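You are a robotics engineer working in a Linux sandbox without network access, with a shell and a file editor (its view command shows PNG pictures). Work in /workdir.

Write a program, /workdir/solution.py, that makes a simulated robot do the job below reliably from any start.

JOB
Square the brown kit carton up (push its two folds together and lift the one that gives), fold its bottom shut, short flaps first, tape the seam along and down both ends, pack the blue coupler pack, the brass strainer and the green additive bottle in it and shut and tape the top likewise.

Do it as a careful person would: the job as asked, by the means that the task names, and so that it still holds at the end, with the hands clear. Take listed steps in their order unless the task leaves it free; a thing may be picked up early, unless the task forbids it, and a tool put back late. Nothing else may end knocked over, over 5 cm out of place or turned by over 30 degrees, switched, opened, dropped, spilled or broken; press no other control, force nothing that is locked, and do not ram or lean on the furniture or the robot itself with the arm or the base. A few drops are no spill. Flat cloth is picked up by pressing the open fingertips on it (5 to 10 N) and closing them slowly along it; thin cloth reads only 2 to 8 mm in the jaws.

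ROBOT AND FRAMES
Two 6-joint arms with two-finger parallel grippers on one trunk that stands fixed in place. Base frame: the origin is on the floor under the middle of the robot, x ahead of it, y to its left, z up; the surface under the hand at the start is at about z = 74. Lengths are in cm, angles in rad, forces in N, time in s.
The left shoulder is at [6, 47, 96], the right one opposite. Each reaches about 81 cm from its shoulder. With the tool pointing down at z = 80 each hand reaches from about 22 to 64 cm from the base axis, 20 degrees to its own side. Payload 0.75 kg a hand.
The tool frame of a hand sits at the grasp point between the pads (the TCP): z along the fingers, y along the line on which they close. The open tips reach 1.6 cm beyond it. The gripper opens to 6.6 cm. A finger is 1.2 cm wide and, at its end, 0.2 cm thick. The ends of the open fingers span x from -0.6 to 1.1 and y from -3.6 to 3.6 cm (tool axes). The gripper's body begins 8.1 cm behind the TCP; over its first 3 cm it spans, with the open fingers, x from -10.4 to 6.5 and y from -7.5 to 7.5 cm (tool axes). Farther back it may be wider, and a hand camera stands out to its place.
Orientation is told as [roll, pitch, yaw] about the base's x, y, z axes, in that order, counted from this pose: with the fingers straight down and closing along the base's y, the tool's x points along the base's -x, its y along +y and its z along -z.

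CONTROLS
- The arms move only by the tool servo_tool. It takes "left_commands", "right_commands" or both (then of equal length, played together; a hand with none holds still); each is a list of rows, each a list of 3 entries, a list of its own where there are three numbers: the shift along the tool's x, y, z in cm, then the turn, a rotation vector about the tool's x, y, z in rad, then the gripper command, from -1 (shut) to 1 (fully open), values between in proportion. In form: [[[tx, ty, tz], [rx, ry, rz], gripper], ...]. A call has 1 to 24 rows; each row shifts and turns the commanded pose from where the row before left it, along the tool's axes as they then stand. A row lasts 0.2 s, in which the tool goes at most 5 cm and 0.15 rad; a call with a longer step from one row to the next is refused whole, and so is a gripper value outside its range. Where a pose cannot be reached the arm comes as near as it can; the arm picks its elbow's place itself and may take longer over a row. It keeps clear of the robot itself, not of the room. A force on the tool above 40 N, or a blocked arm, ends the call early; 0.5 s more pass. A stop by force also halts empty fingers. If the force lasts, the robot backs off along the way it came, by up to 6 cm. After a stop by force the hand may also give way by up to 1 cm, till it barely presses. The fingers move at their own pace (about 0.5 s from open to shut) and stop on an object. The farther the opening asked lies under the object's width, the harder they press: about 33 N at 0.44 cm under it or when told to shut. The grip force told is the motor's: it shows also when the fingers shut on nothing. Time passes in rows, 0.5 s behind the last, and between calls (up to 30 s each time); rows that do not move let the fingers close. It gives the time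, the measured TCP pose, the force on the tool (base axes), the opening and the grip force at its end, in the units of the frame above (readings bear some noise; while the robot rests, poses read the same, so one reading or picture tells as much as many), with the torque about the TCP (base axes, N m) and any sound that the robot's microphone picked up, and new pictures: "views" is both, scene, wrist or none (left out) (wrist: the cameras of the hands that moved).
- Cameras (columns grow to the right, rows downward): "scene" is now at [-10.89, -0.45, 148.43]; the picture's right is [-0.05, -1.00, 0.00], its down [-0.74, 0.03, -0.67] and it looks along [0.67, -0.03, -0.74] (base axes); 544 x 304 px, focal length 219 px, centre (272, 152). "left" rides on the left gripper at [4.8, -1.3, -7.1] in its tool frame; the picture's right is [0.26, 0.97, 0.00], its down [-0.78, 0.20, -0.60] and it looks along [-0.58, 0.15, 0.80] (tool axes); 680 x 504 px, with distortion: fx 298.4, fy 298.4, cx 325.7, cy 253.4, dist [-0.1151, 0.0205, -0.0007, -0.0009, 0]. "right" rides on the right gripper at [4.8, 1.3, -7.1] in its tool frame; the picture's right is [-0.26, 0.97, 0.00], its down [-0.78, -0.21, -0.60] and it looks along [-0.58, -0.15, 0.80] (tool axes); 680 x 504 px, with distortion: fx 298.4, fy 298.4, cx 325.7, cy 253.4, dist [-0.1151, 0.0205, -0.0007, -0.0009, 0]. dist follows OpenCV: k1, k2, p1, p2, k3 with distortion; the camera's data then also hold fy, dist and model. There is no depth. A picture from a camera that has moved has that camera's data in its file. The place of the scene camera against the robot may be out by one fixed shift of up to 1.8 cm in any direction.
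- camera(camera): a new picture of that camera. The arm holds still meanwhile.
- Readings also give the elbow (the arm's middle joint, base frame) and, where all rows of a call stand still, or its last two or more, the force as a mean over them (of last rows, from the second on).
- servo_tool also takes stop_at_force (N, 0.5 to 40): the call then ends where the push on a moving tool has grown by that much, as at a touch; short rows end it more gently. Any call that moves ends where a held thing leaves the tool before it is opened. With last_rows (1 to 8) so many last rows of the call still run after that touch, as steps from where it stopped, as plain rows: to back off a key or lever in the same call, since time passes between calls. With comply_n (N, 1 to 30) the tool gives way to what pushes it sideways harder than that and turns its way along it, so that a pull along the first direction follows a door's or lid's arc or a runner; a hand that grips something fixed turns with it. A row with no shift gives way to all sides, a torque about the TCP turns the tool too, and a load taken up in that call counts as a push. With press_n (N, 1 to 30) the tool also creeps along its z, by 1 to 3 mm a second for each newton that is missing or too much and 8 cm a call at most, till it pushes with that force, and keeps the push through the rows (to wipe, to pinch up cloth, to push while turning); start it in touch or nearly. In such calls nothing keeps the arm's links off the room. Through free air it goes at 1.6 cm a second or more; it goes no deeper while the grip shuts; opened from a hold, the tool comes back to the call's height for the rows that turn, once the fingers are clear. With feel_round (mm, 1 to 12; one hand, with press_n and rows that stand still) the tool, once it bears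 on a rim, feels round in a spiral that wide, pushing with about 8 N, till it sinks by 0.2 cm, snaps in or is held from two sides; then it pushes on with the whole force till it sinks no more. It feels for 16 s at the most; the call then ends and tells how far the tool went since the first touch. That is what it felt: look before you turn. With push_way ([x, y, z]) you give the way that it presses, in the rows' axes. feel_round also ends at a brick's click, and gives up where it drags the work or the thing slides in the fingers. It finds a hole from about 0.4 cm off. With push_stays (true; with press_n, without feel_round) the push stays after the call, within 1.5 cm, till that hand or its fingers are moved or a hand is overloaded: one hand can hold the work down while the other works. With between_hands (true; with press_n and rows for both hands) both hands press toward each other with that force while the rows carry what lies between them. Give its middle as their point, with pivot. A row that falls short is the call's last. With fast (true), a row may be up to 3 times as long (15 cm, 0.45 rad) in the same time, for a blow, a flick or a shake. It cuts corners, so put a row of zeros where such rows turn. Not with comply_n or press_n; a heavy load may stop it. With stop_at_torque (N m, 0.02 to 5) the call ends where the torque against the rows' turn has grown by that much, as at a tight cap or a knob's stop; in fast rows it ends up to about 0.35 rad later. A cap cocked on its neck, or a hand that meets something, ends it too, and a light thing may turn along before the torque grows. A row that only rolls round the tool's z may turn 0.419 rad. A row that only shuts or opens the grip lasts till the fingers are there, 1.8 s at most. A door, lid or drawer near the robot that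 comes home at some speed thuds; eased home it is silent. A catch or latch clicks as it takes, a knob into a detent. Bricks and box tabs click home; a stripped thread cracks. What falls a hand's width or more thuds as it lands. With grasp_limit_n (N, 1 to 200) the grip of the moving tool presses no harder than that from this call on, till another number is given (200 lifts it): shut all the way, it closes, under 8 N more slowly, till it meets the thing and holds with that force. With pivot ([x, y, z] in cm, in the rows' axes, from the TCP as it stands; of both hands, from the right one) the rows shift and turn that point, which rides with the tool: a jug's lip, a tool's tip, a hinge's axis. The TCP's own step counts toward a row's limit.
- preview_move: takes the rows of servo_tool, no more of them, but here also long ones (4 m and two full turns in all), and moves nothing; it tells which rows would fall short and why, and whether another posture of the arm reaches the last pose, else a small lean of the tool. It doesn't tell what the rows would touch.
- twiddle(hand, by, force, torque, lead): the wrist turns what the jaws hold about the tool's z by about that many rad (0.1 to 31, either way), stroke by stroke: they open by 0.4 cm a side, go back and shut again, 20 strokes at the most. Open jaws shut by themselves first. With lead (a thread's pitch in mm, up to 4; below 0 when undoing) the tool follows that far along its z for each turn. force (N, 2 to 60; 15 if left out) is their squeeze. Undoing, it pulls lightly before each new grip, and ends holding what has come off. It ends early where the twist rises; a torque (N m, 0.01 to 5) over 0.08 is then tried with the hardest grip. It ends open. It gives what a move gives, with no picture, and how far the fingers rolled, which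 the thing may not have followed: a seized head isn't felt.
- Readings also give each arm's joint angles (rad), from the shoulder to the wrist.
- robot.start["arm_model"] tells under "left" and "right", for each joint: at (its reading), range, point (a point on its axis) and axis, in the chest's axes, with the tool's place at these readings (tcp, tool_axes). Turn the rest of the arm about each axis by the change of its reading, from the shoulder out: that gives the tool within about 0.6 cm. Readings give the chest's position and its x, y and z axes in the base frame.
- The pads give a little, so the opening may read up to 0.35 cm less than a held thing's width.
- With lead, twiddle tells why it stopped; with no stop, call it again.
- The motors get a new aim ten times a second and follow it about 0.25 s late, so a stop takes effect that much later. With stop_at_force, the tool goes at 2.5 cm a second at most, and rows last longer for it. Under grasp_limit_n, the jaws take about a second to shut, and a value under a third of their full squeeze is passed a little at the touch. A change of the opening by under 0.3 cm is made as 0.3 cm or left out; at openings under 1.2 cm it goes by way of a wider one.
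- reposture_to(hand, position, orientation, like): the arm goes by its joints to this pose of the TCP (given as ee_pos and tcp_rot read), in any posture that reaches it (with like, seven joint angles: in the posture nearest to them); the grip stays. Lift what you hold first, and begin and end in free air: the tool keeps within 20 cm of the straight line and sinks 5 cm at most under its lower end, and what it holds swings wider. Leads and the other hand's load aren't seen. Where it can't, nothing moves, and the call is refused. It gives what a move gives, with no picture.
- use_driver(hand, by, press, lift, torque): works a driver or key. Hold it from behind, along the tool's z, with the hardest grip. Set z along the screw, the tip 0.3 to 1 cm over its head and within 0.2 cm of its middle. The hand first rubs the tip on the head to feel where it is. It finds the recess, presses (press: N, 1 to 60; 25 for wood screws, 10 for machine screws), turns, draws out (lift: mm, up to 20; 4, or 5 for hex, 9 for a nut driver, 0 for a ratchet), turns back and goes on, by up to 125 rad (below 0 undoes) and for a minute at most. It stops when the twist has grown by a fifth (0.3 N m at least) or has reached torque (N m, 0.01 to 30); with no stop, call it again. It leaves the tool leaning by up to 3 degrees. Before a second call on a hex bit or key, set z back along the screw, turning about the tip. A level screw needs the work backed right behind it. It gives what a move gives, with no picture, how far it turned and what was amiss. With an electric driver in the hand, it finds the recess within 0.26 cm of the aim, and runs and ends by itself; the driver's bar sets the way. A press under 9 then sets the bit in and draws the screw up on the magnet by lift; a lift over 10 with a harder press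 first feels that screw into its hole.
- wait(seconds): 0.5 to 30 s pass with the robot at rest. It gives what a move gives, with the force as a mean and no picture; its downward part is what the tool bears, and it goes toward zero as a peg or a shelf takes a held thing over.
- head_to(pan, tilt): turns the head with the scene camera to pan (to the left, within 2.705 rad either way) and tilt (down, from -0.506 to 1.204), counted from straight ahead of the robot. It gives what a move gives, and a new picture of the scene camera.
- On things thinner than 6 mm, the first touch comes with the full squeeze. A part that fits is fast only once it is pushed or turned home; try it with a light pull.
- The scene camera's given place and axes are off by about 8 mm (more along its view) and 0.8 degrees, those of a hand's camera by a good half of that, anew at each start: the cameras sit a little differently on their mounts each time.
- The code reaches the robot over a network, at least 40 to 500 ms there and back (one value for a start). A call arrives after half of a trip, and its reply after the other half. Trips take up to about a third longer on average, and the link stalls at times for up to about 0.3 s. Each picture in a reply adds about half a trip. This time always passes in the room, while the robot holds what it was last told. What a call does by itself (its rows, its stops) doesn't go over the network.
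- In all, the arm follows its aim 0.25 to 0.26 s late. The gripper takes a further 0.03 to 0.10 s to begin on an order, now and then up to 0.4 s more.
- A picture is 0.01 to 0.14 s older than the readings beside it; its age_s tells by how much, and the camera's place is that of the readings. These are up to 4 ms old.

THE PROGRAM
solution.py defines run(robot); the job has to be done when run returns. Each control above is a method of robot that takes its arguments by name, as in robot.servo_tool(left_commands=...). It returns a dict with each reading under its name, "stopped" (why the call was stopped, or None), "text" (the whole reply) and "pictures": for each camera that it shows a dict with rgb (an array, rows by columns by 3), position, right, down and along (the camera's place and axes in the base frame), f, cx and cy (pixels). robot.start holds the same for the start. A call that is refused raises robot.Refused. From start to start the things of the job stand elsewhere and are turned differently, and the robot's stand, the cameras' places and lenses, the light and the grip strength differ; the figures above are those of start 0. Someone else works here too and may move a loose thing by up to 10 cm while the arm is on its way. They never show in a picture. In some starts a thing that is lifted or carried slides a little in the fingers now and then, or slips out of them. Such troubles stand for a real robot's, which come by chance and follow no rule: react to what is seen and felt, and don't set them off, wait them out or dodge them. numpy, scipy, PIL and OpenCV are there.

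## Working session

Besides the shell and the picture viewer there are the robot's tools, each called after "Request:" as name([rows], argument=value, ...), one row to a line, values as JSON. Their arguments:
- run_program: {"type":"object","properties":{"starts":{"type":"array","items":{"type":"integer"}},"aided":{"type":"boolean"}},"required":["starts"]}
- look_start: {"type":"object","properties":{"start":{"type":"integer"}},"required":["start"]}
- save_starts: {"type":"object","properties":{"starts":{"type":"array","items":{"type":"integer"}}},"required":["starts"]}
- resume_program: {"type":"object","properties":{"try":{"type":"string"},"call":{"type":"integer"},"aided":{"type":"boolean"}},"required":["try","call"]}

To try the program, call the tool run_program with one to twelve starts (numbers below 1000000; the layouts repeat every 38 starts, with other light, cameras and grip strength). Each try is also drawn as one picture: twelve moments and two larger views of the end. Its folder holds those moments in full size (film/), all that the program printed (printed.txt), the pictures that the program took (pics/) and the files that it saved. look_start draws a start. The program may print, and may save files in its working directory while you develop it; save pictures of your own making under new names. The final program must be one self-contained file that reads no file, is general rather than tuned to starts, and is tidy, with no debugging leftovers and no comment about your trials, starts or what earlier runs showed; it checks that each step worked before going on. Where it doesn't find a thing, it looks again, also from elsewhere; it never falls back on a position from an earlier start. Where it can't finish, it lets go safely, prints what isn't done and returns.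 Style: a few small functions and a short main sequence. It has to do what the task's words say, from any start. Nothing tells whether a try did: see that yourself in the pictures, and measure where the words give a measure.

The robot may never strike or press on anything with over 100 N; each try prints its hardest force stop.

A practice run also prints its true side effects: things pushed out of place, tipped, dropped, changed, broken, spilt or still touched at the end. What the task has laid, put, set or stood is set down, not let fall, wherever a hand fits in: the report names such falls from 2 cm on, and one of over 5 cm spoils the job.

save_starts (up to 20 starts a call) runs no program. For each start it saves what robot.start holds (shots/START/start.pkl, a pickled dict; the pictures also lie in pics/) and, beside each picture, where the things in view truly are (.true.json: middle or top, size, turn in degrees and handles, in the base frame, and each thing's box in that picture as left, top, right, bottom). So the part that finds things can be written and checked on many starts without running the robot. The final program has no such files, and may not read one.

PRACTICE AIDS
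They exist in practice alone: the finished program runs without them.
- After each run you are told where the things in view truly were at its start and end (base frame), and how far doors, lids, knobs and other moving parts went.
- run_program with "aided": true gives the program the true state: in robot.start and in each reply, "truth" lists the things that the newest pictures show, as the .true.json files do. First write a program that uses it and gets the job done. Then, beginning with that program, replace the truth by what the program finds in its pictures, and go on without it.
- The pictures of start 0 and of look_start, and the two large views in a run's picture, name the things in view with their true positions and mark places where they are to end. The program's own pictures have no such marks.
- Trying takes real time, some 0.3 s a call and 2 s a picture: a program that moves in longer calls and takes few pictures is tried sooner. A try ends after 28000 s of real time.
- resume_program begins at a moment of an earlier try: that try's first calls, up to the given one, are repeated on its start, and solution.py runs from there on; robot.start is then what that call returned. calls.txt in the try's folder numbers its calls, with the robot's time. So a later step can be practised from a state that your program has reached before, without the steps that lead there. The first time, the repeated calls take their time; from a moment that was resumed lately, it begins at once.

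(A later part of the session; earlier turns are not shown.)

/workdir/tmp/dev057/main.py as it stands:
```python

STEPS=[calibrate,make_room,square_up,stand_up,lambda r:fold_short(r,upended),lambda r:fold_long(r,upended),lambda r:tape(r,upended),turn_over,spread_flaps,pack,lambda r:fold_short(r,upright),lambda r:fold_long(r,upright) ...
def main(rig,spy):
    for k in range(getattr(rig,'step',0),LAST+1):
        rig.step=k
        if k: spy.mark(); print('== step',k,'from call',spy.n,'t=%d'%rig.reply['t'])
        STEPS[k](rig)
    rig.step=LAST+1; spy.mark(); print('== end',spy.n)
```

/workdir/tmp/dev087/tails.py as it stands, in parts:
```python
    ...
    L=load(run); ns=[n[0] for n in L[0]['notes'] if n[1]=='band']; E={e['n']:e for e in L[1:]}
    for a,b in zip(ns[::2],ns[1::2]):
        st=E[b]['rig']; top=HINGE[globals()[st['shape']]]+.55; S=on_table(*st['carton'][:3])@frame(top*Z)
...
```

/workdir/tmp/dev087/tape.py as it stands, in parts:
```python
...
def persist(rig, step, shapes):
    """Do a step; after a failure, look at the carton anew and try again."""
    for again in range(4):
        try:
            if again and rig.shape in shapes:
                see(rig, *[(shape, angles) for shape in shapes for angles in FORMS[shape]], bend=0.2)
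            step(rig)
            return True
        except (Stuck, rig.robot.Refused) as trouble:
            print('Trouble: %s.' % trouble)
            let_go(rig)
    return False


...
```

View /workdir/tmp/b.png

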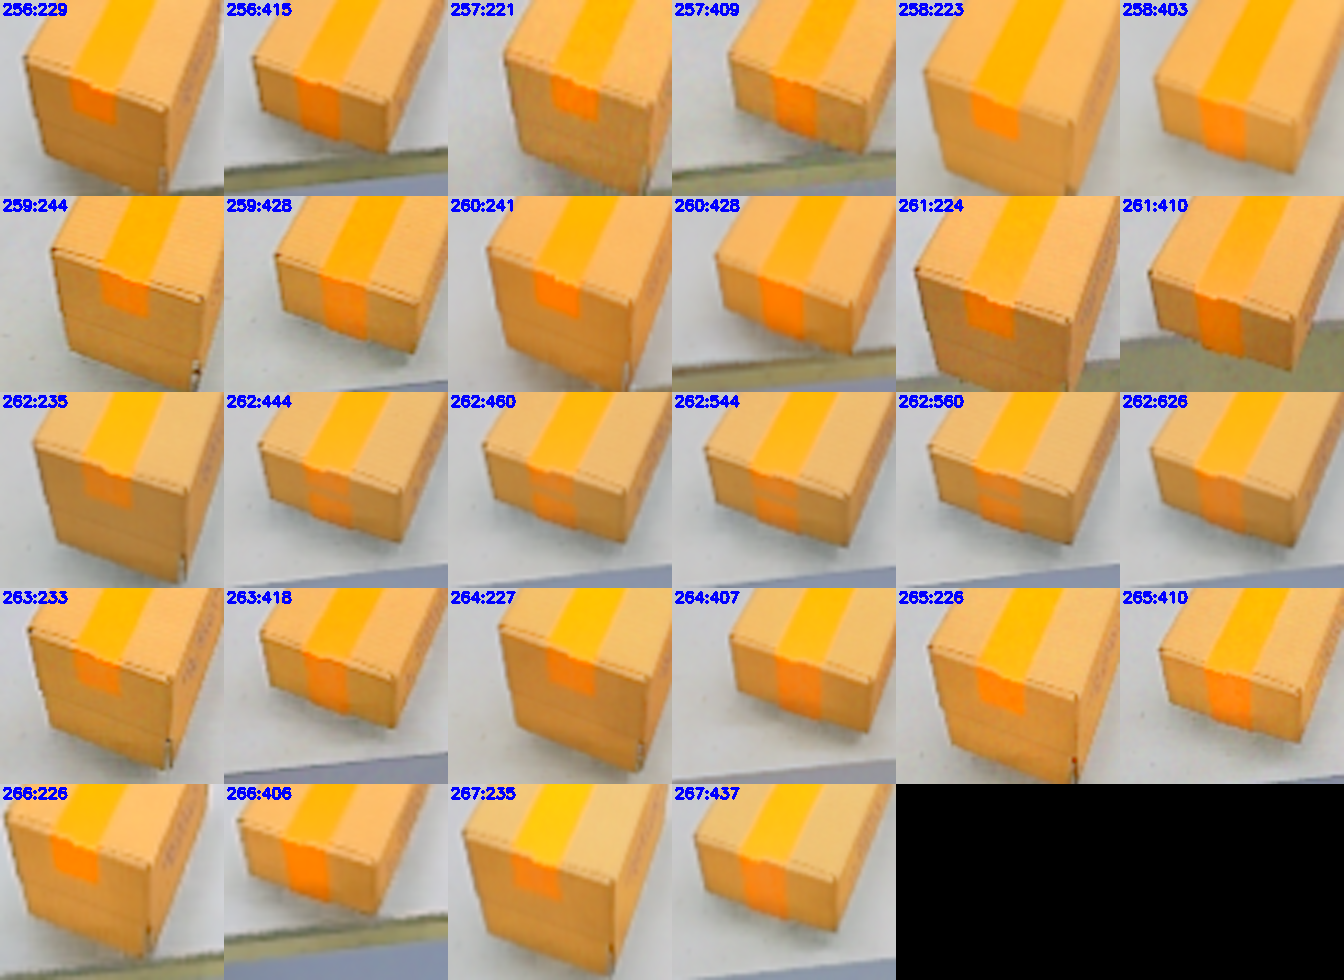

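```bash
cd /workdir; ls -la runs/086*/log.pkl; cat tmp/r8.py tmp/r11.py tmp/r10.py; python tmp/r8.py 'runs/086*'; python tmp/r11.py
```

```text
# true roller (along, z rel. seam) minus target at key stops: far first press, far top, top, corner, near end; lag
exec(open('/workdir/dev/off.py').read())
out=[]
for d in sorted(sum((glob.glob(a) for a in sys.argv[1:]),[])):
    L=pickle.load(open(d+'/log.pkl','rb')); rows=[]
    for e in L[1:]:
        st=e['rig']; r=e['r']; t=truth(e)
        if st['held'] is None or 'right_commands' not in e['kw'] or 'red tape gun' not in t: continue
        B=on_table(*st['carton'][:3]); c=t.get('brown kit carton')
        if not c: continue
        yaw=st['carton'][2]+wrap(np.radians(c['yaw'])-st['carton'][2],np.pi); U=on_table(0,0,yaw); cc=np.array(c['centre']); side=np.sign(carry(inv(B),cc)[1])
        U[:2,3]=(cc-side*7.68*U[:3,1])[:2]; h=HINGE[globals()[st['shape']]]+.55; U[2,3]+=h; B[2,3]+=h
        T=true_pose('right',qq(r,'right'),st['cal']['right']); G=gun_truth(t['red tape gun'],T@inv(st['held'])); G[0,3]-=.5; A=inv(U)@G
        W=inv(B)@true_pose('right',st['goal']['right'],st['cal']['right'])@inv(st['held'])
        tl=lambda A:np.degrees(np.arctan2(A[0,0],-A[2,0]))
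        rows.append(dict(n=e['n'],shape=st['shape'][2],true=carry(A,[14.15,-5.05,0]),want=carry(W,ROLLER),bel=carry(inv(B)@T@inv(st['held']),ROLLER),tt=tl(A),wt=tl(W),push=B[:3,:3].T@st['push']['right'],heard=r.get('heard',''),F=B[:3,:3].T@r['right_wrist_force'],held=st['held']))
    out.append((d[6:].replace('_start','.'),rows))
pickle.dump(out,open('tmp/r8.pkl','wb'))
# per pass: compact heard list
import pickle,sys,numpy as np
for name,rows in pickle.load(open('tmp/r8.pkl','rb')):
    if len(sys.argv)>1 and not any(name.startswith(a) for a in sys.argv[1:]): continue
    passes=[]
    for r in rows:
        if abs(r['want'][0]-14.8)<.2 and abs(r['want'][2]+5.3)<.2: passes.append([])
        if passes: passes[-1].append(r)
    for p in passes:
        c=lambda r:(str(r['heard'].count('rip')) if 'rip' in r['heard'] else '.')+('s' if 'snap' in r['heard'] else '')
        far=[r for r in p if r['push'][0]<-1]; top=[r for r in p if r['push'][2]<-1]; near=[r for r in p if r['push'][0]>1]
        up=[r for r in p if abs(r['want'][0]-13)<.1 and abs(r['want'][2]-.2)<.1]
        s=(up[0]['true'][0]-up[0]['bel'][0])-(p[0]['true'][0]-p[0]['bel'][0]) if up else np.nan
        print(name,p[0]['shape'],p[0]['n'],'far',''.join(map(c,far)),'lag%.1f sh%.1f'%((far[1]['bel']-far[1]['want'])[0],s),'top',''.join(map(c,top)),'near',''.join(map(c,near)), 'y%.1f z%.1f'%(near[-1]['true'][1],min(r['true'][2] for r in near)) if near else '')
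import pickle,sys,numpy as np
np.set_printoptions(suppress=True,precision=1,linewidth=200)
D=dict(pickle.load(open('tmp/r8.pkl','rb')))
f=lambda v:' '.join('%.1f'%x for x in v)
for r in D[sys.argv[1]]:
    if int(sys.argv[2])<=r['n']<=int(sys.argv[3]): print(r['n'],'want',f(r['want'][::2]),'%.0f'%r['wt'],'lag',f(r['bel']-r['want']),'true',f(r['true']),'%.0f'%r['tt'],'F',*r['F'].round().astype(int),r['heard'])
84.206 e 164 far 12 lag-1.8 sh0.3 top 11.1.2.2.2 near 11.1..s y-0.8 z-5.9
84.206 r 345 far 12 lag-2.0 sh0.4 top 11.1.2.2.1 near 11..1s2s..s y0.7 z-6.0
84.212 e 157 far 11 lag-2.2 sh0.3 top 11.1.2.2.2 near .1...1....s y0.6 z-6.6
84.212 r 347 far 11 lag-2.3 sh-0.1 top 11.1.2.2.1 near .1................... y-1.7 z-6.5
84.212 r 446 far 11 lag-2.1 sh-0.1 top 1s1.1.2.2.1 near .1.2s..s y-0.1 z-6.6
84.218 e 162 far 1..2 lag-2.3 sh0.5 top 11.1.211.2 near .1.1..s y0.6 z-6.5
84.218 r 351 far 2s1 lag-2.3 sh0.3 top 11.1.2.2.1 near .1...2s..s y0.9 z-6.2
84.220 e 166 far .2 lag-2.1 sh0.4 top 11.1.2.2.2 near 1.11..s y-1.0 z-5.6
84.220 r 346 far 12s lag-2.0 sh0.2 top 11.1.2.2.2 near 11.2s..s y-0.4 z-6.0
84.221 e 151 far 11 lag-2.1 sh0.2 top 11.1.2.2.2 near 1.11..s y-0.6 z-5.6
84.221 r 331 far 12 lag-1.9 sh0.4 top 11.1.2.2.1 near 1.111s.s y-0.8 z-5.5
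84.231 e 166 far 12 lag-1.9 sh0.2 top 1111.2.2.1 near .111..s y-0.4 z-5.8
84.231 r 379 far 12 lag-1.9 sh0.0 top 11.1.2.1.1 near 1.111s.s y-0.1 z-5.9
84.232 e 159 far 13 lag-1.8 sh0.3 top .1.1.2.2.1 near .111...s y-0.4 z-5.3
84.232 r 340 far 12 lag-1.7 sh0.1 top 11.1.2.2.1 near 1..22s..s y0.5 z-5.6
84.233 e 165 far 12 lag-1.8 sh0.3 top 11.1.2.2.2 near 1.11..s y-0.4 z-5.4
84.233 r 343 far 12 lag-1.9 sh0.3 top 11.1.2.2.1 near 1.111s.s y-0.0 z-5.6
84.234 e 172 far 12 lag-1.7 sh0.4 top 11.1.2.2.2 near 1.11..s y-1.1 z-5.0
84.234 r 357 far 12 lag-1.8 sh0.1 top 11.1.2.2.1 near 1..2..s y-0.2 z-5.2
84.235 e 157 far .2 lag-1.8 sh0.3 top 1111.2.2.1 near .111..s y-1.0 z-5.4
84.235 r 338 far 12 lag-2.1 sh0.0 top 11.1.2.2.1 near .1111s.s y-0.6 z-5.7ls: cannot access 'runs/086*/log.pkl': No such file or directory
Traceback (most recent call last):
  File "/workdir/tmp/r8.py", line 5, in <module>
    L=pickle.load(open(d+'/log.pkl','rb')); rows=[]
                  ~~~~^^^^^^^^^^^^^^^^^^^
FileNotFoundError: [Errno 2] No such file or directory: 'runs/086_start248/log.pkl'
```

```bash
cd /workdir && ls runs/086_start248 runs/084_start206; du -sh runs; cat dev/dbg.py
```

```text
runs/084_start206:
calls.txt
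film.png
printed.txt
solution.py

runs/086_start248:
calls.txt
film.png
printed.txt
solution.py
1.2G	runs
import pickle
np.set_printoptions(suppress=True,linewidth=200,precision=2)
class Spy:
    def __init__(s,robot):
        s.r=robot; s.start=robot.start; s.Refused=robot.Refused; s.log=[dict(name='start',r=robot.start)]; s.truth={}; s.rig=None; s.n=0
        s.note(robot.start)
    def note(s,r):
        for t in r.get('truth',[]): s.truth[t['name'].replace('brown kit carton ','')]=dict(t,n=s.n)
    def __getattr__(s,name):
        def f(**kw):
            r=getattr(s.r,name)(**kw); s.n+=1; s.note(r)
            import copy
            st=None if s.rig is None else copy.deepcopy({k:({t.name:T for t,T in v.items()} if k=='kit' else getattr(v,'__name__',v)) for k,v in vars(s.rig).items() if k not in('robot','reply')})
            s.log.append(dict(name=name,kw=kw,r=r,rig=st,n=s.n))
            if r.get('stopped') and 'held thing' not in r['stopped']: print('  STOP',s.n,r['stopped'][11:].split(';')[0])
            for k,v in r.items():
                if not any(w in k for w in ['ee_pos','tcp_rot','force','torque','grip_width','joint','elbow','chest','head','truth','pictures','text','stopped','heard','taken','stops so far']) and k!='t': print('  MSG',s.n,k,v)
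            return r
        return f
    def box(s,dx=(.5,0,0)):
        t=max((s.truth[k] for k in('left wall','back wall') if k in s.truth),key=lambda t:t['n']+.5*('back' in t['name']))
        back='back' in t['name']; a=np.radians(180-t['now'] if back else t['now']); z=-unit(t['axis']); d=np.subtract(t['pivot'],t['centre']); d=unit(d-z*(d@z))
        sl=7.5*np.array([np.cos(a),-np.sin(a),0]); piv=sl+(11 if back else -11)*X; dl=unit(piv-carton(np.eye(4),a)[0][3 if back else 0][:3,3])
        R=np.column_stack([d,np.cross(z,d),z])@np.column_stack([dl,np.cross(Z,dl),Z]).T
        return frame(t['pivot']-R@piv+dx,R)
    def mark(s): s.rig.reply=s.wait(seconds=.5)
    def save(s): pickle.dump(s.log,open('log.pkl','wb'))
    def state(s,tag=''):
        o=[]
        for k,t in s.truth.items():
            if t['n']!=s.n: continue
            if 'now' in t and (abs(t['now'])<1 or k=='back wall'): continue
            if 'now' in t: o.append(''.join(w[:2] if i==0 else w[0] for i,w in enumerate(k.split()[:2]))+'=%d'%t['now'])
            elif k=='brown kit carton' or (k=='red tape gun' and t['tilt']+abs(t['yaw']-5)>0): o.append('%s%s y%d t%d'%(k[-3:],t['centre'],t['yaw'],t['tilt']))
        r=s.rig.reply
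        print(s.n,tag,' '.join(sorted(o)),*['|%s %s e%s F%s w%.2f'%(h[0],s.rig.pose(h)[:3,3].round(1),(s.rig.pose(h)-s.rig.target(h))[:3,3].round(1),np.round(r[h+'_wrist_force']),r[h+'_grip_width']) for h in SIDE])
def run(robot):
    spy=Spy(robot); rig=Rig(spy); spy.rig=rig
    if RESUME:
        import base64; spy.n,st=pickle.loads(base64.b64decode(RESUME)); vars(rig).update(st); spy.note(robot.start); rig.kit={t:rig.kit[t.name] for t in KIT if t.name in rig.kit}
        exec(FIX)
        if isinstance(getattr(rig,'shape',0),str): rig.shape=globals()[rig.shape]
    try: main(rig,spy)
    except SystemExit: pass
    except Exception:
        import traceback; print('FAILED at',spy.n,*[l.strip()[-70:] for l in traceback.format_exc().splitlines()[3:] if 'File' in l or l[0]!=' '],sep='\n  ')
    finally: spy.save()
```

```bash
cd /workdir && ./mk main && cat dev/main.py
```

```text
def main(rig,spy):
    G=globals()
    def tap(name,say):
        f=G[name]
        def g(*a,**k):
            r=f(*a,**k); spy.notes.append((spy.n,name,say(r,*a))); return r
        G[name]=g
    spy.notes=spy.log[0]['notes']=[]
    tap('locate',lambda r,v,shape,*a:'%s %.2f %s %s'%(shape.__name__,r[0],r[1][:2],np.degrees(r[1][2:]).round()))
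    tap('measure_grip',lambda r,*a:str(carry(handle()@inv(rig.held),ROLLER)-ROLLER))
    tap('band',lambda r,*a:'%.2f'%(r.min()/r.max()))
    tap('unpacked',lambda r,*a:str([place_of(inv(on_table(*rig.carton[:3]))@T).round(1).tolist() for t,T in rig.kit.items() if t not in r]))
    lg=let_go
    def let(rig):
        import traceback,sys; print('  at',spy.n,[f.name+':%d'%f.lineno for f in traceback.extract_tb(sys.exc_info()[2])][1:-1])
        if os.environ.get('DRYRUN') or HALT or rig.step==0: raise SystemExit
        lg(rig)
    G['let_go']=let
    for k in range(getattr(rig,'step',0),min(LAST+1,len(STEPS))):
        rig.step=k
        if k: spy.mark(); print('[%d@%d]'%(k,spy.n),end=' ')
        if not persist(rig,*STEPS[k][1:]): print('GAVE UP'); break
    else: rig.step=LAST+1; spy.mark(); print('[end@%d]'%spy.n)
    print('band',*[n[2] for n in spy.notes if n[1]=='band'])
import os
```

Request:
run_program(starts=[262,248,253], aided=true)

```text
start 262: the program ran to its end; ended at 1104 s after 449 calls; force stops 0; side effects: none; picture: runs/088_start262/film.png
truly, at the start (base frame, cm): brown kit carton middle [39.7, -7.9, 74.2], turned -98.0 degrees; blue coupler pack middle [40.7, 27.3, 75.7], turned -9.0 degrees; brown kit carton inside top [34.8, -7.2, 81.8], turned -98.0 degrees; brass strainer middle [45.6, 15.6, 75.2], turned 167.0 degrees; green additive bottle middle [58.7, 16.6, 77.9], turned -157.0 degrees; brown kit carton left bottom flap middle [31.3, -3.2, 74.8], turned to 0.0 degrees (shut 90.0, open 0.0); brown kit carton front bottom flap middle [30.4, -6.6, 74.2], turned to 0.0 degrees (shut 90.0, open 0.0); brown kit carton left wall middle [40.2, -4.4, 74.8], turned to 2.0 degrees (shut 90.0, open 0.0); brown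 kit carton back bottom flap middle [28.4, -21.4, 75.1], turned to 0.0 degrees (shut 90.0, open 0.0); brown kit carton back wall middle [37.7, -22.7, 75.1], turned to 178.0 degrees (shut 90.0, open 0.0); brown kit carton left top flap middle [49.1, -5.6, 74.8], turned to 0.0 degrees (shut 90.0, open 0.0); brown kit carton front top flap middle [49.0, -9.2, 74.2], turned to 0.0 degrees (shut 90.0, open 0.0); brown kit carton back top flap middle [46.9, -24.0, 75.1], turned to 0.0 degrees (shut 90.0, open 0.0); leaflet middle [74.5, -21.4, 87.3], turned -85.0 degrees; red tape gun middle [41.4, -48.8, 76.9], turned 5.0 degrees
truly, at the end (base frame, cm): brown kit carton middle [34.1, -12.0, 79.7], turned 153.0 degrees; blue coupler pack middle [41.0, -8.3, 76.4], turned -116.0 degrees; brown kit carton inside top [37.7, -5.2, 74.8], turned 153.0 degrees; brass strainer middle [32.9, -6.2, 75.8], turned 154.0 degrees; green additive bottle middle [37.7, -2.0, 78.2], turned -116.0 degrees; red tape gun middle [42.5, -49.4, 76.9], turned 5.0 degrees; brown kit carton front top flap middle [35.9, -8.6, 85.3], turned to 90.2 degrees (shut 90.0, open 0.0); brown kit carton left top flap middle [43.9, -8.5, 84.7], turned to 93.1 degrees (shut 90.0, open 0.0); brown kit carton left wall middle [47.3, -10.1, 79.7], turned to 87.6 degrees (shut 90.0, open 0.0)
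truly, parts that move: brown kit carton left bottom flap turns from 90 (shut) to 0 (open) degrees: 0 at the start, 0 to 159.1 on the way, 89.7 at the end; brown kit carton front bottom flap turns from 90 (shut) to 0 (open) degrees: 0 at the start, 0 to 90.3 on the way, 90 at the end; brown kit carton left wall turns from 90 (shut) to 0 (open) degrees: 2 at the start, 2 to 135 on the way, 87.6 at the end; brown kit carton back bottom flap turns from 90 (shut) to 0 (open) degrees: 0 at the start, 0 to 90.4 on the way, 90 at the end; brown kit carton back wall turns from 90 (shut) to 0 (open) degrees: 178 at the start, 45 to 178 on the way, 92.4 at the end; brown kit carton left top flap turns from 90 (shut) to 0 (open) degrees: 0 at the start, 0 to 155.8 on the way, 93.1 at the end; brown kit carton front top flap turns from 90 (shut) to 0 (open) degrees: 0 at the start, -98.5 to 90.4 on the way, 90.2 at the end; brown kit carton back top flap turns from 90 (shut) to 0 (open) degrees: 0 at the start, -96.3 to 90.4 on the way, 90.3 at the end
[1@11] [2@61] [3@94] [4@111] [5@196] [6@214] [7@223] [8@287] Trouble: the tape does not cover the seam and both ends.
  at 368 []
[end@449]
band 0.78 0.88 0.81 0.22 0.94 0.02 0.19 0.92 0.04 0.70 0.94 0.82

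start 248: the program ran to its end; ended at 878 s after 396 calls; force stops 0; side effects: none; picture: runs/088_start248/film.png
truly, at the start (base frame, cm): brown kit carton middle [43.4, -15.8, 74.2], turned -105.0 degrees; blue coupler pack middle [28.0, 9.0, 75.7], turned 168.0 degrees; brown kit carton inside top [38.6, -14.5, 81.8], turned -105.0 degrees; brass strainer middle [50.9, 17.8, 75.2], turned 53.0 degrees; green additive bottle middle [42.9, 10.2, 77.9], turned -120.0 degrees; brown kit carton left bottom flap middle [35.6, -10.1, 74.8], turned to 0.0 degrees (shut 90.0, open 0.0); brown kit carton front bottom flap middle [34.3, -13.3, 74.2], turned to 0.0 degrees (shut 90.0, open 0.0); brown kit carton left wall middle [44.3, -12.4, 74.8], turned to 2.0 degrees (shut 90.0, open 0.0); brown kit carton back bottom flap middle [30.4, -27.8, 75.1], turned to 0.0 degrees (shut 90.0, open 0.0); brown kit carton back wall middle [39.4, -30.3, 75.1], turned to 178.0 degrees (shut 90.0, open 0.0); brown kit carton left top flap middle [53.0, -14.8, 74.8], turned to 0.0 degrees (shut 90.0, open 0.0); brown kit carton front top flap middle [52.4, -18.3, 74.2], turned to 0.0 degrees (shut 90.0, open 0.0); brown kit carton back top flap middle [48.5, -32.7, 75.1], turned to 0.0 degrees (shut 90.0, open 0.0)
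truly, at the end (base frame, cm): brown kit carton middle [35.5, -12.6, 79.7], turned 153.0 degrees; blue coupler pack middle [42.2, -9.0, 76.4], turned 63.0 degrees; brown kit carton inside top [39.0, -5.8, 74.8], turned 153.0 degrees; brass strainer middle [34.1, -5.7, 75.8], turned -25.0 degrees; green additive bottle middle [39.2, -1.9, 78.2], turned -118.0 degrees; red tape gun middle [42.2, -58.9, 76.9], turned 6.0 degrees; brown kit carton front top flap middle [37.2, -9.2, 85.3], turned to 90.4 degrees (shut 90.0, open 0.0); brown kit carton left top flap middle [45.2, -9.2, 84.4], turned to 97.9 degrees (shut 90.0, open 0.0); brown kit carton left wall middle [48.6, -10.8, 79.7], turned to 87.4 degrees (shut 90.0, open 0.0); leaflet middle [72.1, -26.5, 87.3], turned -79.0 degrees
truly, parts that move: brown kit carton left bottom flap turns from 90 (shut) to 0 (open) degrees: 0 at the start, 0 to 160.3 on the way, 89.7 at the end; brown kit carton front bottom flap turns from 90 (shut) to 0 (open) degrees: 0 at the start, 0 to 90.5 on the way, 90 at the end; brown kit carton left wall turns from 90 (shut) to 0 (open) degrees: 2 at the start, 2 to 135 on the way, 87.4 at the end; brown kit carton back bottom flap turns from 90 (shut) to 0 (open) degrees: 0 at the start, 0 to 90.4 on the way, 90 at the end; brown kit carton back wall turns from 90 (shut) to 0 (open) degrees: 178 at the start, 45 to 178 on the way, 92.6 at the end; brown kit carton left top flap turns from 90 (shut) to 0 (open) degrees: 0 at the start, 0 to 164.4 on the way, 97.9 at the end; brown kit carton front top flap turns from 90 (shut) to 0 (open) degrees: 0 at the start, -100.8 to 90.5 on the way, 90.4 at the end; brown kit carton back top flap turns from 90 (shut) to 0 (open) degrees: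 0 at the start, -99.3 to 90.5 on the way, 90.5 at the end
[1@11] [2@59] [3@94] [4@111] [5@196] [6@214] [7@223]   MSG 224 left hand out of reach, approached as far as the arm can row 17 (row 17: the arm can't take that pose from this posture; short by 0.4 cm and 0.017 rad)
Trouble: an arm was stopped on its way.
  at 226 ['pack:1314', 'travel:473']
[8@301] [end@396]
band 0.81 0.97 0.93 0.81 0.94 0.88

start 253: the program ran to its end; ended at 778 s after 374 calls; force stops 0; side effects: none; picture: runs/088_start253/film.png
truly, at the start (base frame, cm): brown kit carton middle [36.5, -5.2, 74.2], turned -101.0 degrees; blue coupler pack middle [46.4, 22.4, 75.7], turned -160.0 degrees; brown kit carton inside top [31.6, -4.3, 81.8], turned -101.0 degrees; brass strainer middle [38.9, 12.9, 75.2], turned -139.0 degrees; green additive bottle middle [29.2, 19.5, 77.9], turned -165.0 degrees; brown kit carton left wall middle [37.2, -1.8, 74.8], turned to 2.0 degrees (shut 90.0, open 0.0); brown kit carton back wall middle [33.7, -20.0, 75.1], turned to 178.0 degrees (shut 90.0, open 0.0); brown kit carton front bottom flap middle [27.3, -3.5, 74.2], turned to 0.0 degrees (shut 90.0, open 0.0); brown kit carton left bottom flap middle [28.3, -0.1, 74.8], turned to 0.0 degrees (shut 90.0, open 0.0); brown kit carton back bottom flap middle [24.5, -18.2, 75.1], turned to 0.0 degrees (shut 90.0, open 0.0); brown kit carton front top flap middle [45.7, -7.0, 74.2], turned to 0.0 degrees (shut 90.0, open 0.0); brown kit carton left top flap middle [46.0, -3.5, 74.8], turned to 0.0 degrees (shut 90.0, open 0.0); brown kit carton back top flap middle [42.9, -21.7, 75.1], turned to 0.0 degrees (shut 90.0, open 0.0); leaflet middle [69.0, -15.2, 87.3], turned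 -90.0 degrees; red tape gun middle [41.4, -43.8, 76.9], turned 5.0 degrees
truly, at the end (base frame, cm): brown kit carton middle [34.7, -12.6, 79.7], turned 153.0 degrees; blue coupler pack middle [41.6, -8.8, 76.4], turned -116.0 degrees; brown kit carton inside top [38.2, -5.7, 74.8], turned 153.0 degrees; brass strainer middle [33.3, -6.8, 75.8], turned 155.0 degrees; green additive bottle middle [37.9, -1.9, 78.2], turned -117.0 degrees; red tape gun middle [42.4, -43.6, 76.9], turned 6.0 degrees; brown kit carton front top flap middle [36.4, -9.2, 85.3], turned to 90.3 degrees (shut 90.0, open 0.0); brown kit carton left top flap middle [44.4, -9.1, 84.7], turned to 93.2 degrees (shut 90.0, open 0.0); brown kit carton left wall middle [47.8, -10.7, 79.7], turned to 87.4 degrees (shut 90.0, open 0.0)
truly, parts that move: brown kit carton left wall turns from 90 (shut) to 0 (open) degrees: 2 at the start, 2 to 135 on the way, 87.4 at the end; brown kit carton back wall turns from 90 (shut) to 0 (open) degrees: 178 at the start, 45 to 178 on the way, 92.6 at the end; brown kit carton front bottom flap turns from 90 (shut) to 0 (open) degrees: 0 at the start, 0 to 90.4 on the way, 90 at the end; brown kit carton left bottom flap turns from 90 (shut) to 0 (open) degrees: 0 at the start, 0 to 158.7 on the way, 89.7 at the end; brown kit carton back bottom flap turns from 90 (shut) to 0 (open) degrees: 0 at the start, 0 to 90.4 on the way, 90 at the end; brown kit carton front top flap turns from 90 (shut) to 0 (open) degrees: 0 at the start, -102.9 to 90.4 on the way, 90.3 at the end; brown kit carton left top flap turns from 90 (shut) to 0 (open) degrees: 0 at the start, 0 to 160.3 on the way, 93.2 at the end; brown kit carton back top flap turns from 90 (shut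) to 0 (open) degrees: 0 at the start, -95 to 90.3 on the way, 90.3 at the end
[1@11] [2@61] [3@96] [4@113] [5@195] [6@213] [7@222] [8@291] [end@374]
band 0.71 0.85 0.82 0.68 0.95 0.85
```

```bash
cd /workdir; python tmp/r8.py 'runs/088*'; python tmp/r11.py; python tmp/r10.py 88.262 325 362; python dev/tails.py 88.262 88.248 88.253
```

```text
88.248 e 153 far 12 lag-2.3 sh0.0 top 11.1.2.1.2 near .1.1..s y-0.2 z-6.3
88.248 r 353 far 3s3s lag-2.1 sh0.0 top 11.1.2.2.1 near 11.11s.s y-0.2 z-5.9
88.253 e 151 far 12 lag-1.7 sh0.2 top 11.1.2.2.2 near 1.11..s y-0.1 z-5.3
88.253 r 331 far 12 lag-1.7 sh0.3 top 11.1.2.2.1 near 1.111s.s y0.2 z-5.5
88.262 e 152 far 11 lag-2.0 sh0.4 top 11.1.2.2.2 near 11.1..s y-1.0 z-6.1
88.262 r 325 far 11 lag-2.1 sh0.3 top 1s1.1.2.2.1 near 11.2s..s y-0.6 z-6.1
88.262 r 405 far 12 lag-2.0 sh0.5 top 11.1.2.2.1 near 11.2s..s y-0.8 z-6.0
325 want 14.8 -5.3 -3 lag 0.2 0.3 0.4 true 14.8 -0.3 -4.9 -3 F -4 -4 -5 
326 want 13.5 -5.3 -3 lag 0.1 0.1 -0.5 true 13.3 -0.4 -5.9 -3 F 5 6 -4 
327 want 12.5 -4.6 -3 lag -1.5 0.4 -0.5 true 12.4 -0.1 -5.5 -1 F 7 5 -4 rip
328 want 12.5 -0.3 -3 lag -2.1 0.5 -0.4 true 12.5 -0.2 -1.4 1 F 4 1 -6 rip
329 want 13.0 0.2 -3 lag -0.0 0.1 0.2 true 13.1 -0.4 0.1 -3 F -3 -4 -6 
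330 want 9.0 2.7 6 lag 0.2 0.3 -0.2 true 9.2 -0.3 2.1 6 F 4 7 -2 
331 want 8.7 1.0 8 lag 0.4 0.2 0.4 true 9.1 -0.5 1.1 8 F 2 4 6 snap, rip
332 want 6.5 1.0 8 lag 0.6 0.1 0.5 true 7.2 -0.7 1.2 9 F 3 5 5 rip
333 want 6.5 1.0 8 lag 0.6 0.1 0.3 true 6.9 -0.7 1.2 8 F 2 2 0 
334 want 4.0 1.0 8 lag 0.6 0.0 0.3 true 4.7 -0.7 1.2 9 F 4 5 4 rip
337 want 4.0 1.0 8 lag 0.6 0.0 0.3 true 4.4 -0.7 1.2 8 F 1 3 2 
338 want -1.5 1.1 15 lag 0.5 -0.2 0.1 true -1.1 -0.7 1.2 15 F 1 5 4 rip, rip
339 want -1.5 1.1 15 lag 0.4 -0.2 0.1 true -1.3 -0.7 1.2 15 F 1 4 3 
340 want -6.5 1.1 30 lag 0.4 0.1 0.1 true -5.9 -0.4 1.2 30 F 2 -3 2 rip, rip
341 want -6.5 1.1 30 lag 0.4 0.1 0.0 true -5.9 -0.4 1.2 30 F 1 -3 1 
342 want -11.4 1.1 46 lag -0.2 0.1 -0.1 true -11.3 -0.1 1.2 46 F 2 -4 0 rip
343 want -12.2 1.4 48 lag -0.0 0.2 0.6 true -12.1 0.1 2.0 47 F 3 -4 -5 
344 want -14.1 -1.3 68 lag 0.0 0.1 0.5 true -14.1 0.1 -0.8 67 F -2 3 -4 
345 want -13.4 -1.2 68 lag 0.8 -0.1 0.1 true -12.8 -0.0 -1.5 67 F -8 4 -6 rip
346 want -12.5 -1.2 68 lag 0.9 -0.3 0.3 true -12.7 -0.3 -2.1 65 F -10 5 -5 rip
347 want -12.5 -2.3 67 lag 1.0 -0.3 0.5 true -12.9 -0.4 -3.2 63 F -6 2 -3 
348 want -12.5 -5.1 64 lag 1.1 -0.2 0.5 true -12.7 -0.4 -5.9 60 F -5 -1 -3 rip, snap, rip
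349 want -12.5 -5.0 50 lag 1.6 -0.2 0.1 true -12.7 -0.5 -6.1 46 F -4 4 -4 
350 want -12.5 -4.8 43 lag 1.5 -0.2 0.0 true -13.1 -0.6 -5.8 38 F -7 4 -6 snap
351 want -16.0 -3.8 43 lag 0.2 0.1 0.5 true -17.8 -0.4 -4.1 37 F 3 -5 -5 
352 want 1.3 10.6 30 lag 0.1 0.2 0.2 true -0.6 -27.1 10.2 23 F -1 2 -2 
355 want -9.5 14.2 -81 lag 0.1 0.1 -0.1 true -9.7 -5.9 14.6 -82 F 0 1 -2 
356 want 38.4 -1.0 90 lag 0.1 -0.1 -0.5 true 38.8 -33.8 -0.9 91 F 1 -1 -2 
357 want 38.3 -11.8 78 lag 0.2 0.2 0.3 true 38.9 -33.2 -8.4 89 F -2 -1 0 Traceback (most recent call last):
  File "/workdir/dev/tails.py", line 8, in <module>
    vs=View('scene',E[a]['r']['pictures']['scene'],None).correct(st['cal']); vw=View('right',E[b]['r']['pictures']['right'],qq(E[b]['r'],'right')).correct(st['cal'])
                                                                                             ~~~~~~~~~~~~~~~~~~~~~^^^^^^^^^
KeyError: 'right'
```

View /workdir/tmp/a.png

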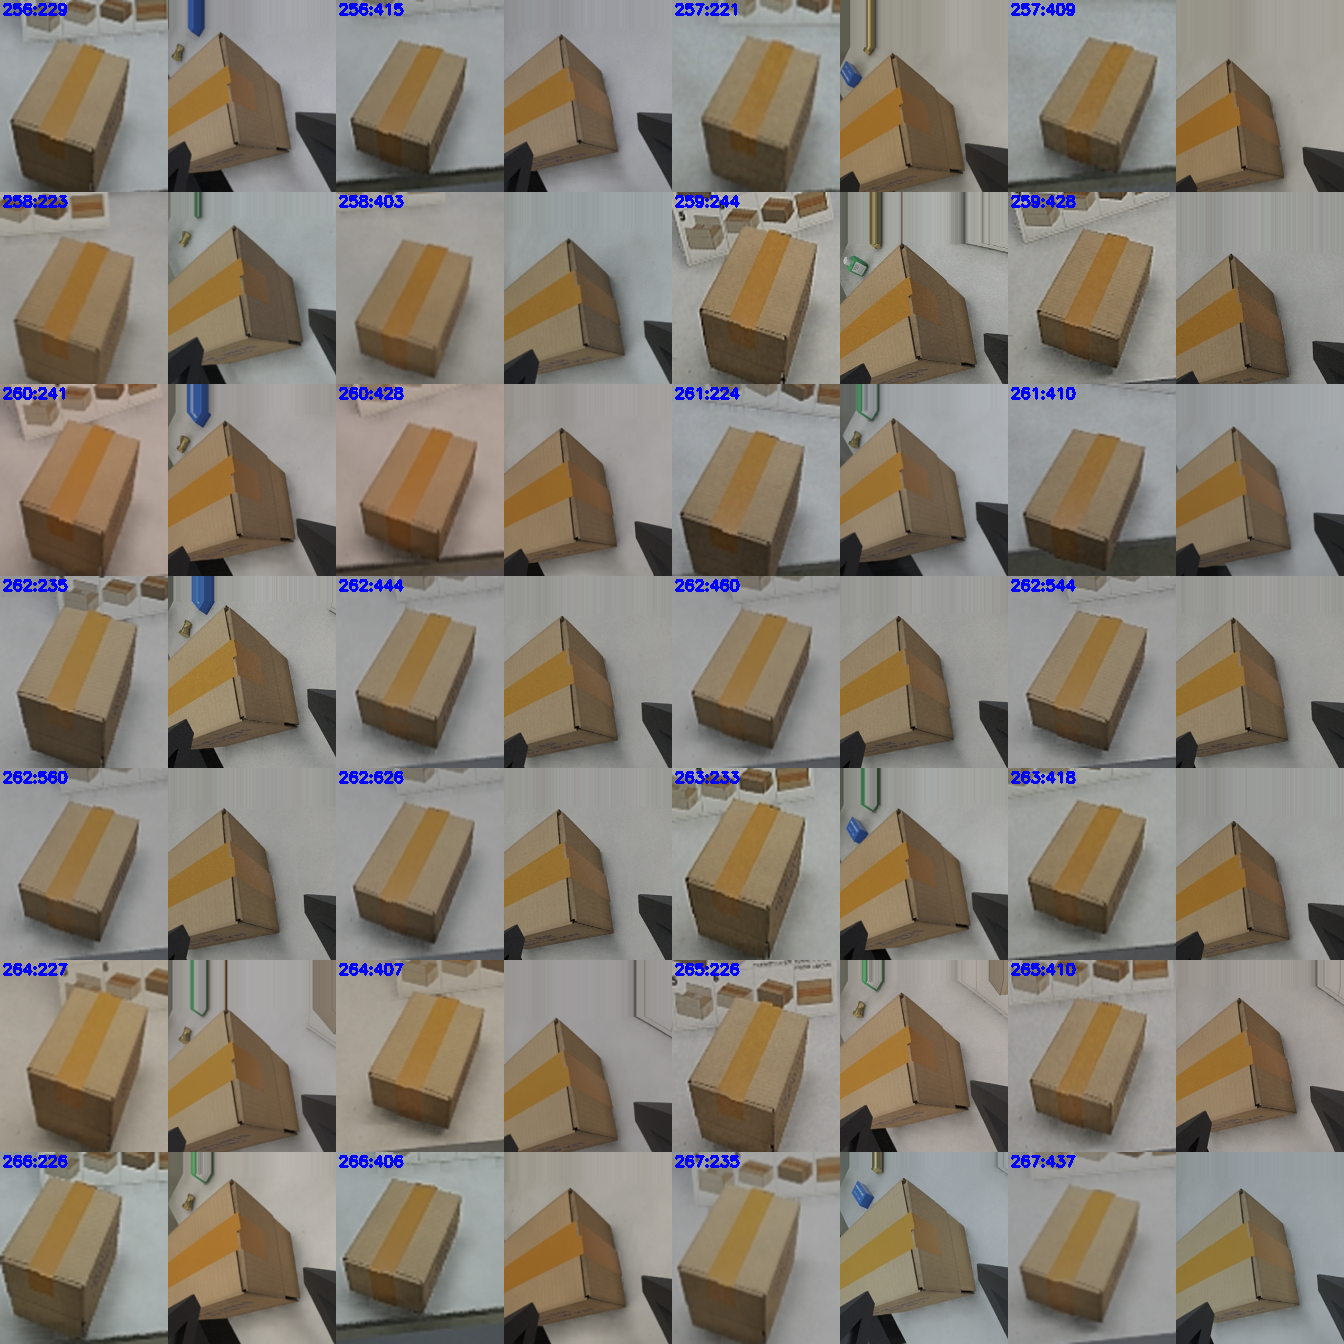

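```bash
cd /workdir && sed -i 's/zip(ns\[::2\],ns\[1::2\])/zip(ns[::3],ns[2::3])/' dev/tails.py && python dev/tails.py 88.262 88.248 88.253 && python - <<'E'
import cv2,numpy as np
a=cv2.imread('/workdir/tmp/a.png').astype(np.float32); l=a.mean(2,keepdims=True)
cv2.imwrite('/workdir/tmp/a.png',np.clip((l+2*(a-l))*(np.maximum(l,10)/255)**-.5*.8,0,255).astype(np.uint8))
E
python tmp/r10.py 88.262 405 412; python tmp/r10.py 88.248 353 360
```

```text
405 want 14.8 -5.3 -3 lag 0.3 0.1 0.3 true 14.9 -0.3 -4.9 -3 F -4 -4 -4 
406 want 13.5 -5.3 -3 lag -0.1 0.0 -0.5 true 13.3 -0.5 -5.7 -3 F 5 5 -4 
407 want 12.5 -4.6 -3 lag -1.5 0.1 -0.5 true 12.4 -0.7 -5.4 -0 F 9 6 -4 rip
408 want 12.5 -0.3 -3 lag -2.0 0.3 -0.4 true 12.5 -0.2 -1.2 0 F 5 0 -7 rip, rip
409 want 13.0 0.2 -3 lag 0.0 -0.0 0.0 true 13.2 -0.4 0.0 -2 F -3 -5 -6 
410 want 9.0 2.7 6 lag 0.1 0.1 -0.5 true 9.3 -0.3 2.2 6 F 3 5 -3 
411 want 8.7 1.0 8 lag 0.3 -0.0 0.2 true 8.9 -0.3 1.2 8 F 2 4 4 rip
412 want 6.5 1.0 8 lag 0.6 -0.1 0.3 true 7.1 -0.9 1.2 9 F 3 4 5 rip
353 want 14.8 -5.3 -3 lag 0.1 0.1 0.5 true 14.9 -0.0 -4.6 -2 F -4 -6 -6 
354 want 13.5 -5.3 -3 lag 0.1 -0.0 -0.5 true 13.5 -0.1 -6.0 -3 F 4 6 -4 
355 want 12.5 -4.6 -3 lag -1.8 0.4 -0.5 true 12.3 -0.1 -5.7 -0 F 7 5 -5 rip, snap, rip, snap, rip
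356 want 12.5 -0.3 -3 lag -2.1 0.3 -0.6 true 12.4 -0.2 -1.6 1 F 4 0 -8 snap, rip, rip, rip
357 want 13.0 0.2 -3 lag -0.1 0.2 0.0 true 12.9 -0.2 -0.1 -3 F -4 -4 -6 
358 want 9.0 2.7 6 lag 0.1 0.1 -0.5 true 9.1 0.0 1.8 6 F 3 6 -3 
359 want 8.7 1.0 8 lag 0.3 0.3 0.4 true 9.1 -0.2 1.2 9 F 2 3 6 rip
360 want 6.5 1.0 8 lag 0.6 0.2 0.4 true 7.1 -0.2 1.2 9 F 4 5 6 rip
```

View /workdir/tmp/a.png

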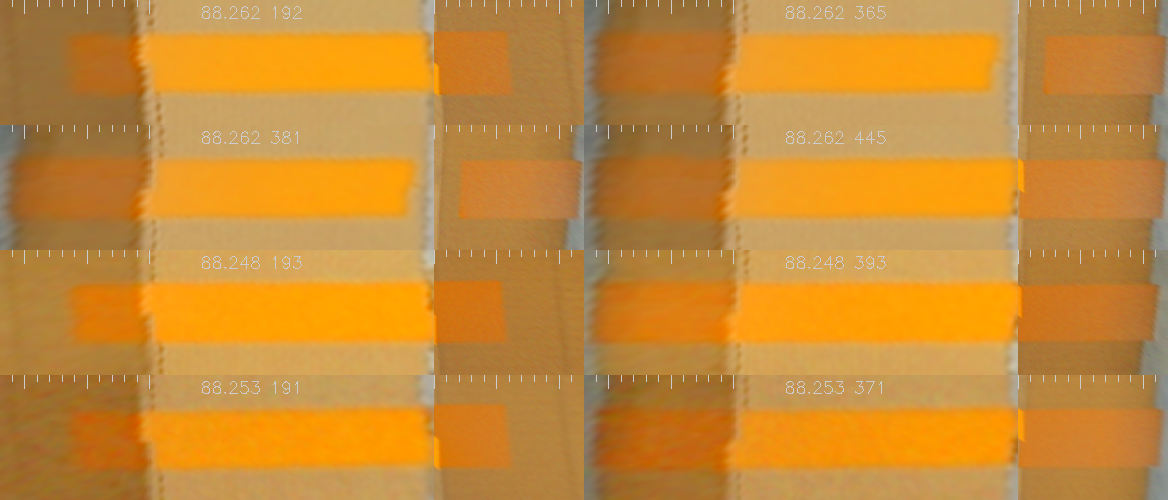

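```bash
cd /workdir && grep -n "for again in range(4)" dev/*.py && sed -i 's/for again in range(4):/for again in range(6):/' dev/tape.py && ./final && diff solution.py tmp/final087.py; cp solution.py tmp/final089.py; head -5 runs/087_start262/calls.txt; grep -n -i -E "stop|reach|left the" runs/087_start262/calls.txt | head; grep -n "reposture" runs/087_start262/calls.txt | cut -c1-120
```

```text
dev/tape.py:297:    for again in range(4):
 1642 10651 78284 solution.py
1624c1624
<     for again in range(6):
---
>     for again in range(4):
1 1.5 s reposture_to
2 2.6 s reposture_to
3 5.5 s servo_tool
4 7.2 s head_to
5 12.8 s servo_tool
1:1 1.5 s reposture_to
2:2 2.6 s reposture_to
129:129 284.2 s reposture_to
130:130 285.3 s reposture_to
132:132 288.8 s reposture_to
133:133 290.0 s reposture_to
323:323 778.6 s reposture_to
324:324 779.7 s reposture_to
325:325 780.8 s reposture_to
326:326 782.0 s reposture_to
407:407 982.0 s reposture_to
408:408 983.2 s reposture_to
505:505 1215.2 s reposture_to
506:506 1216.3 s reposture_to
```

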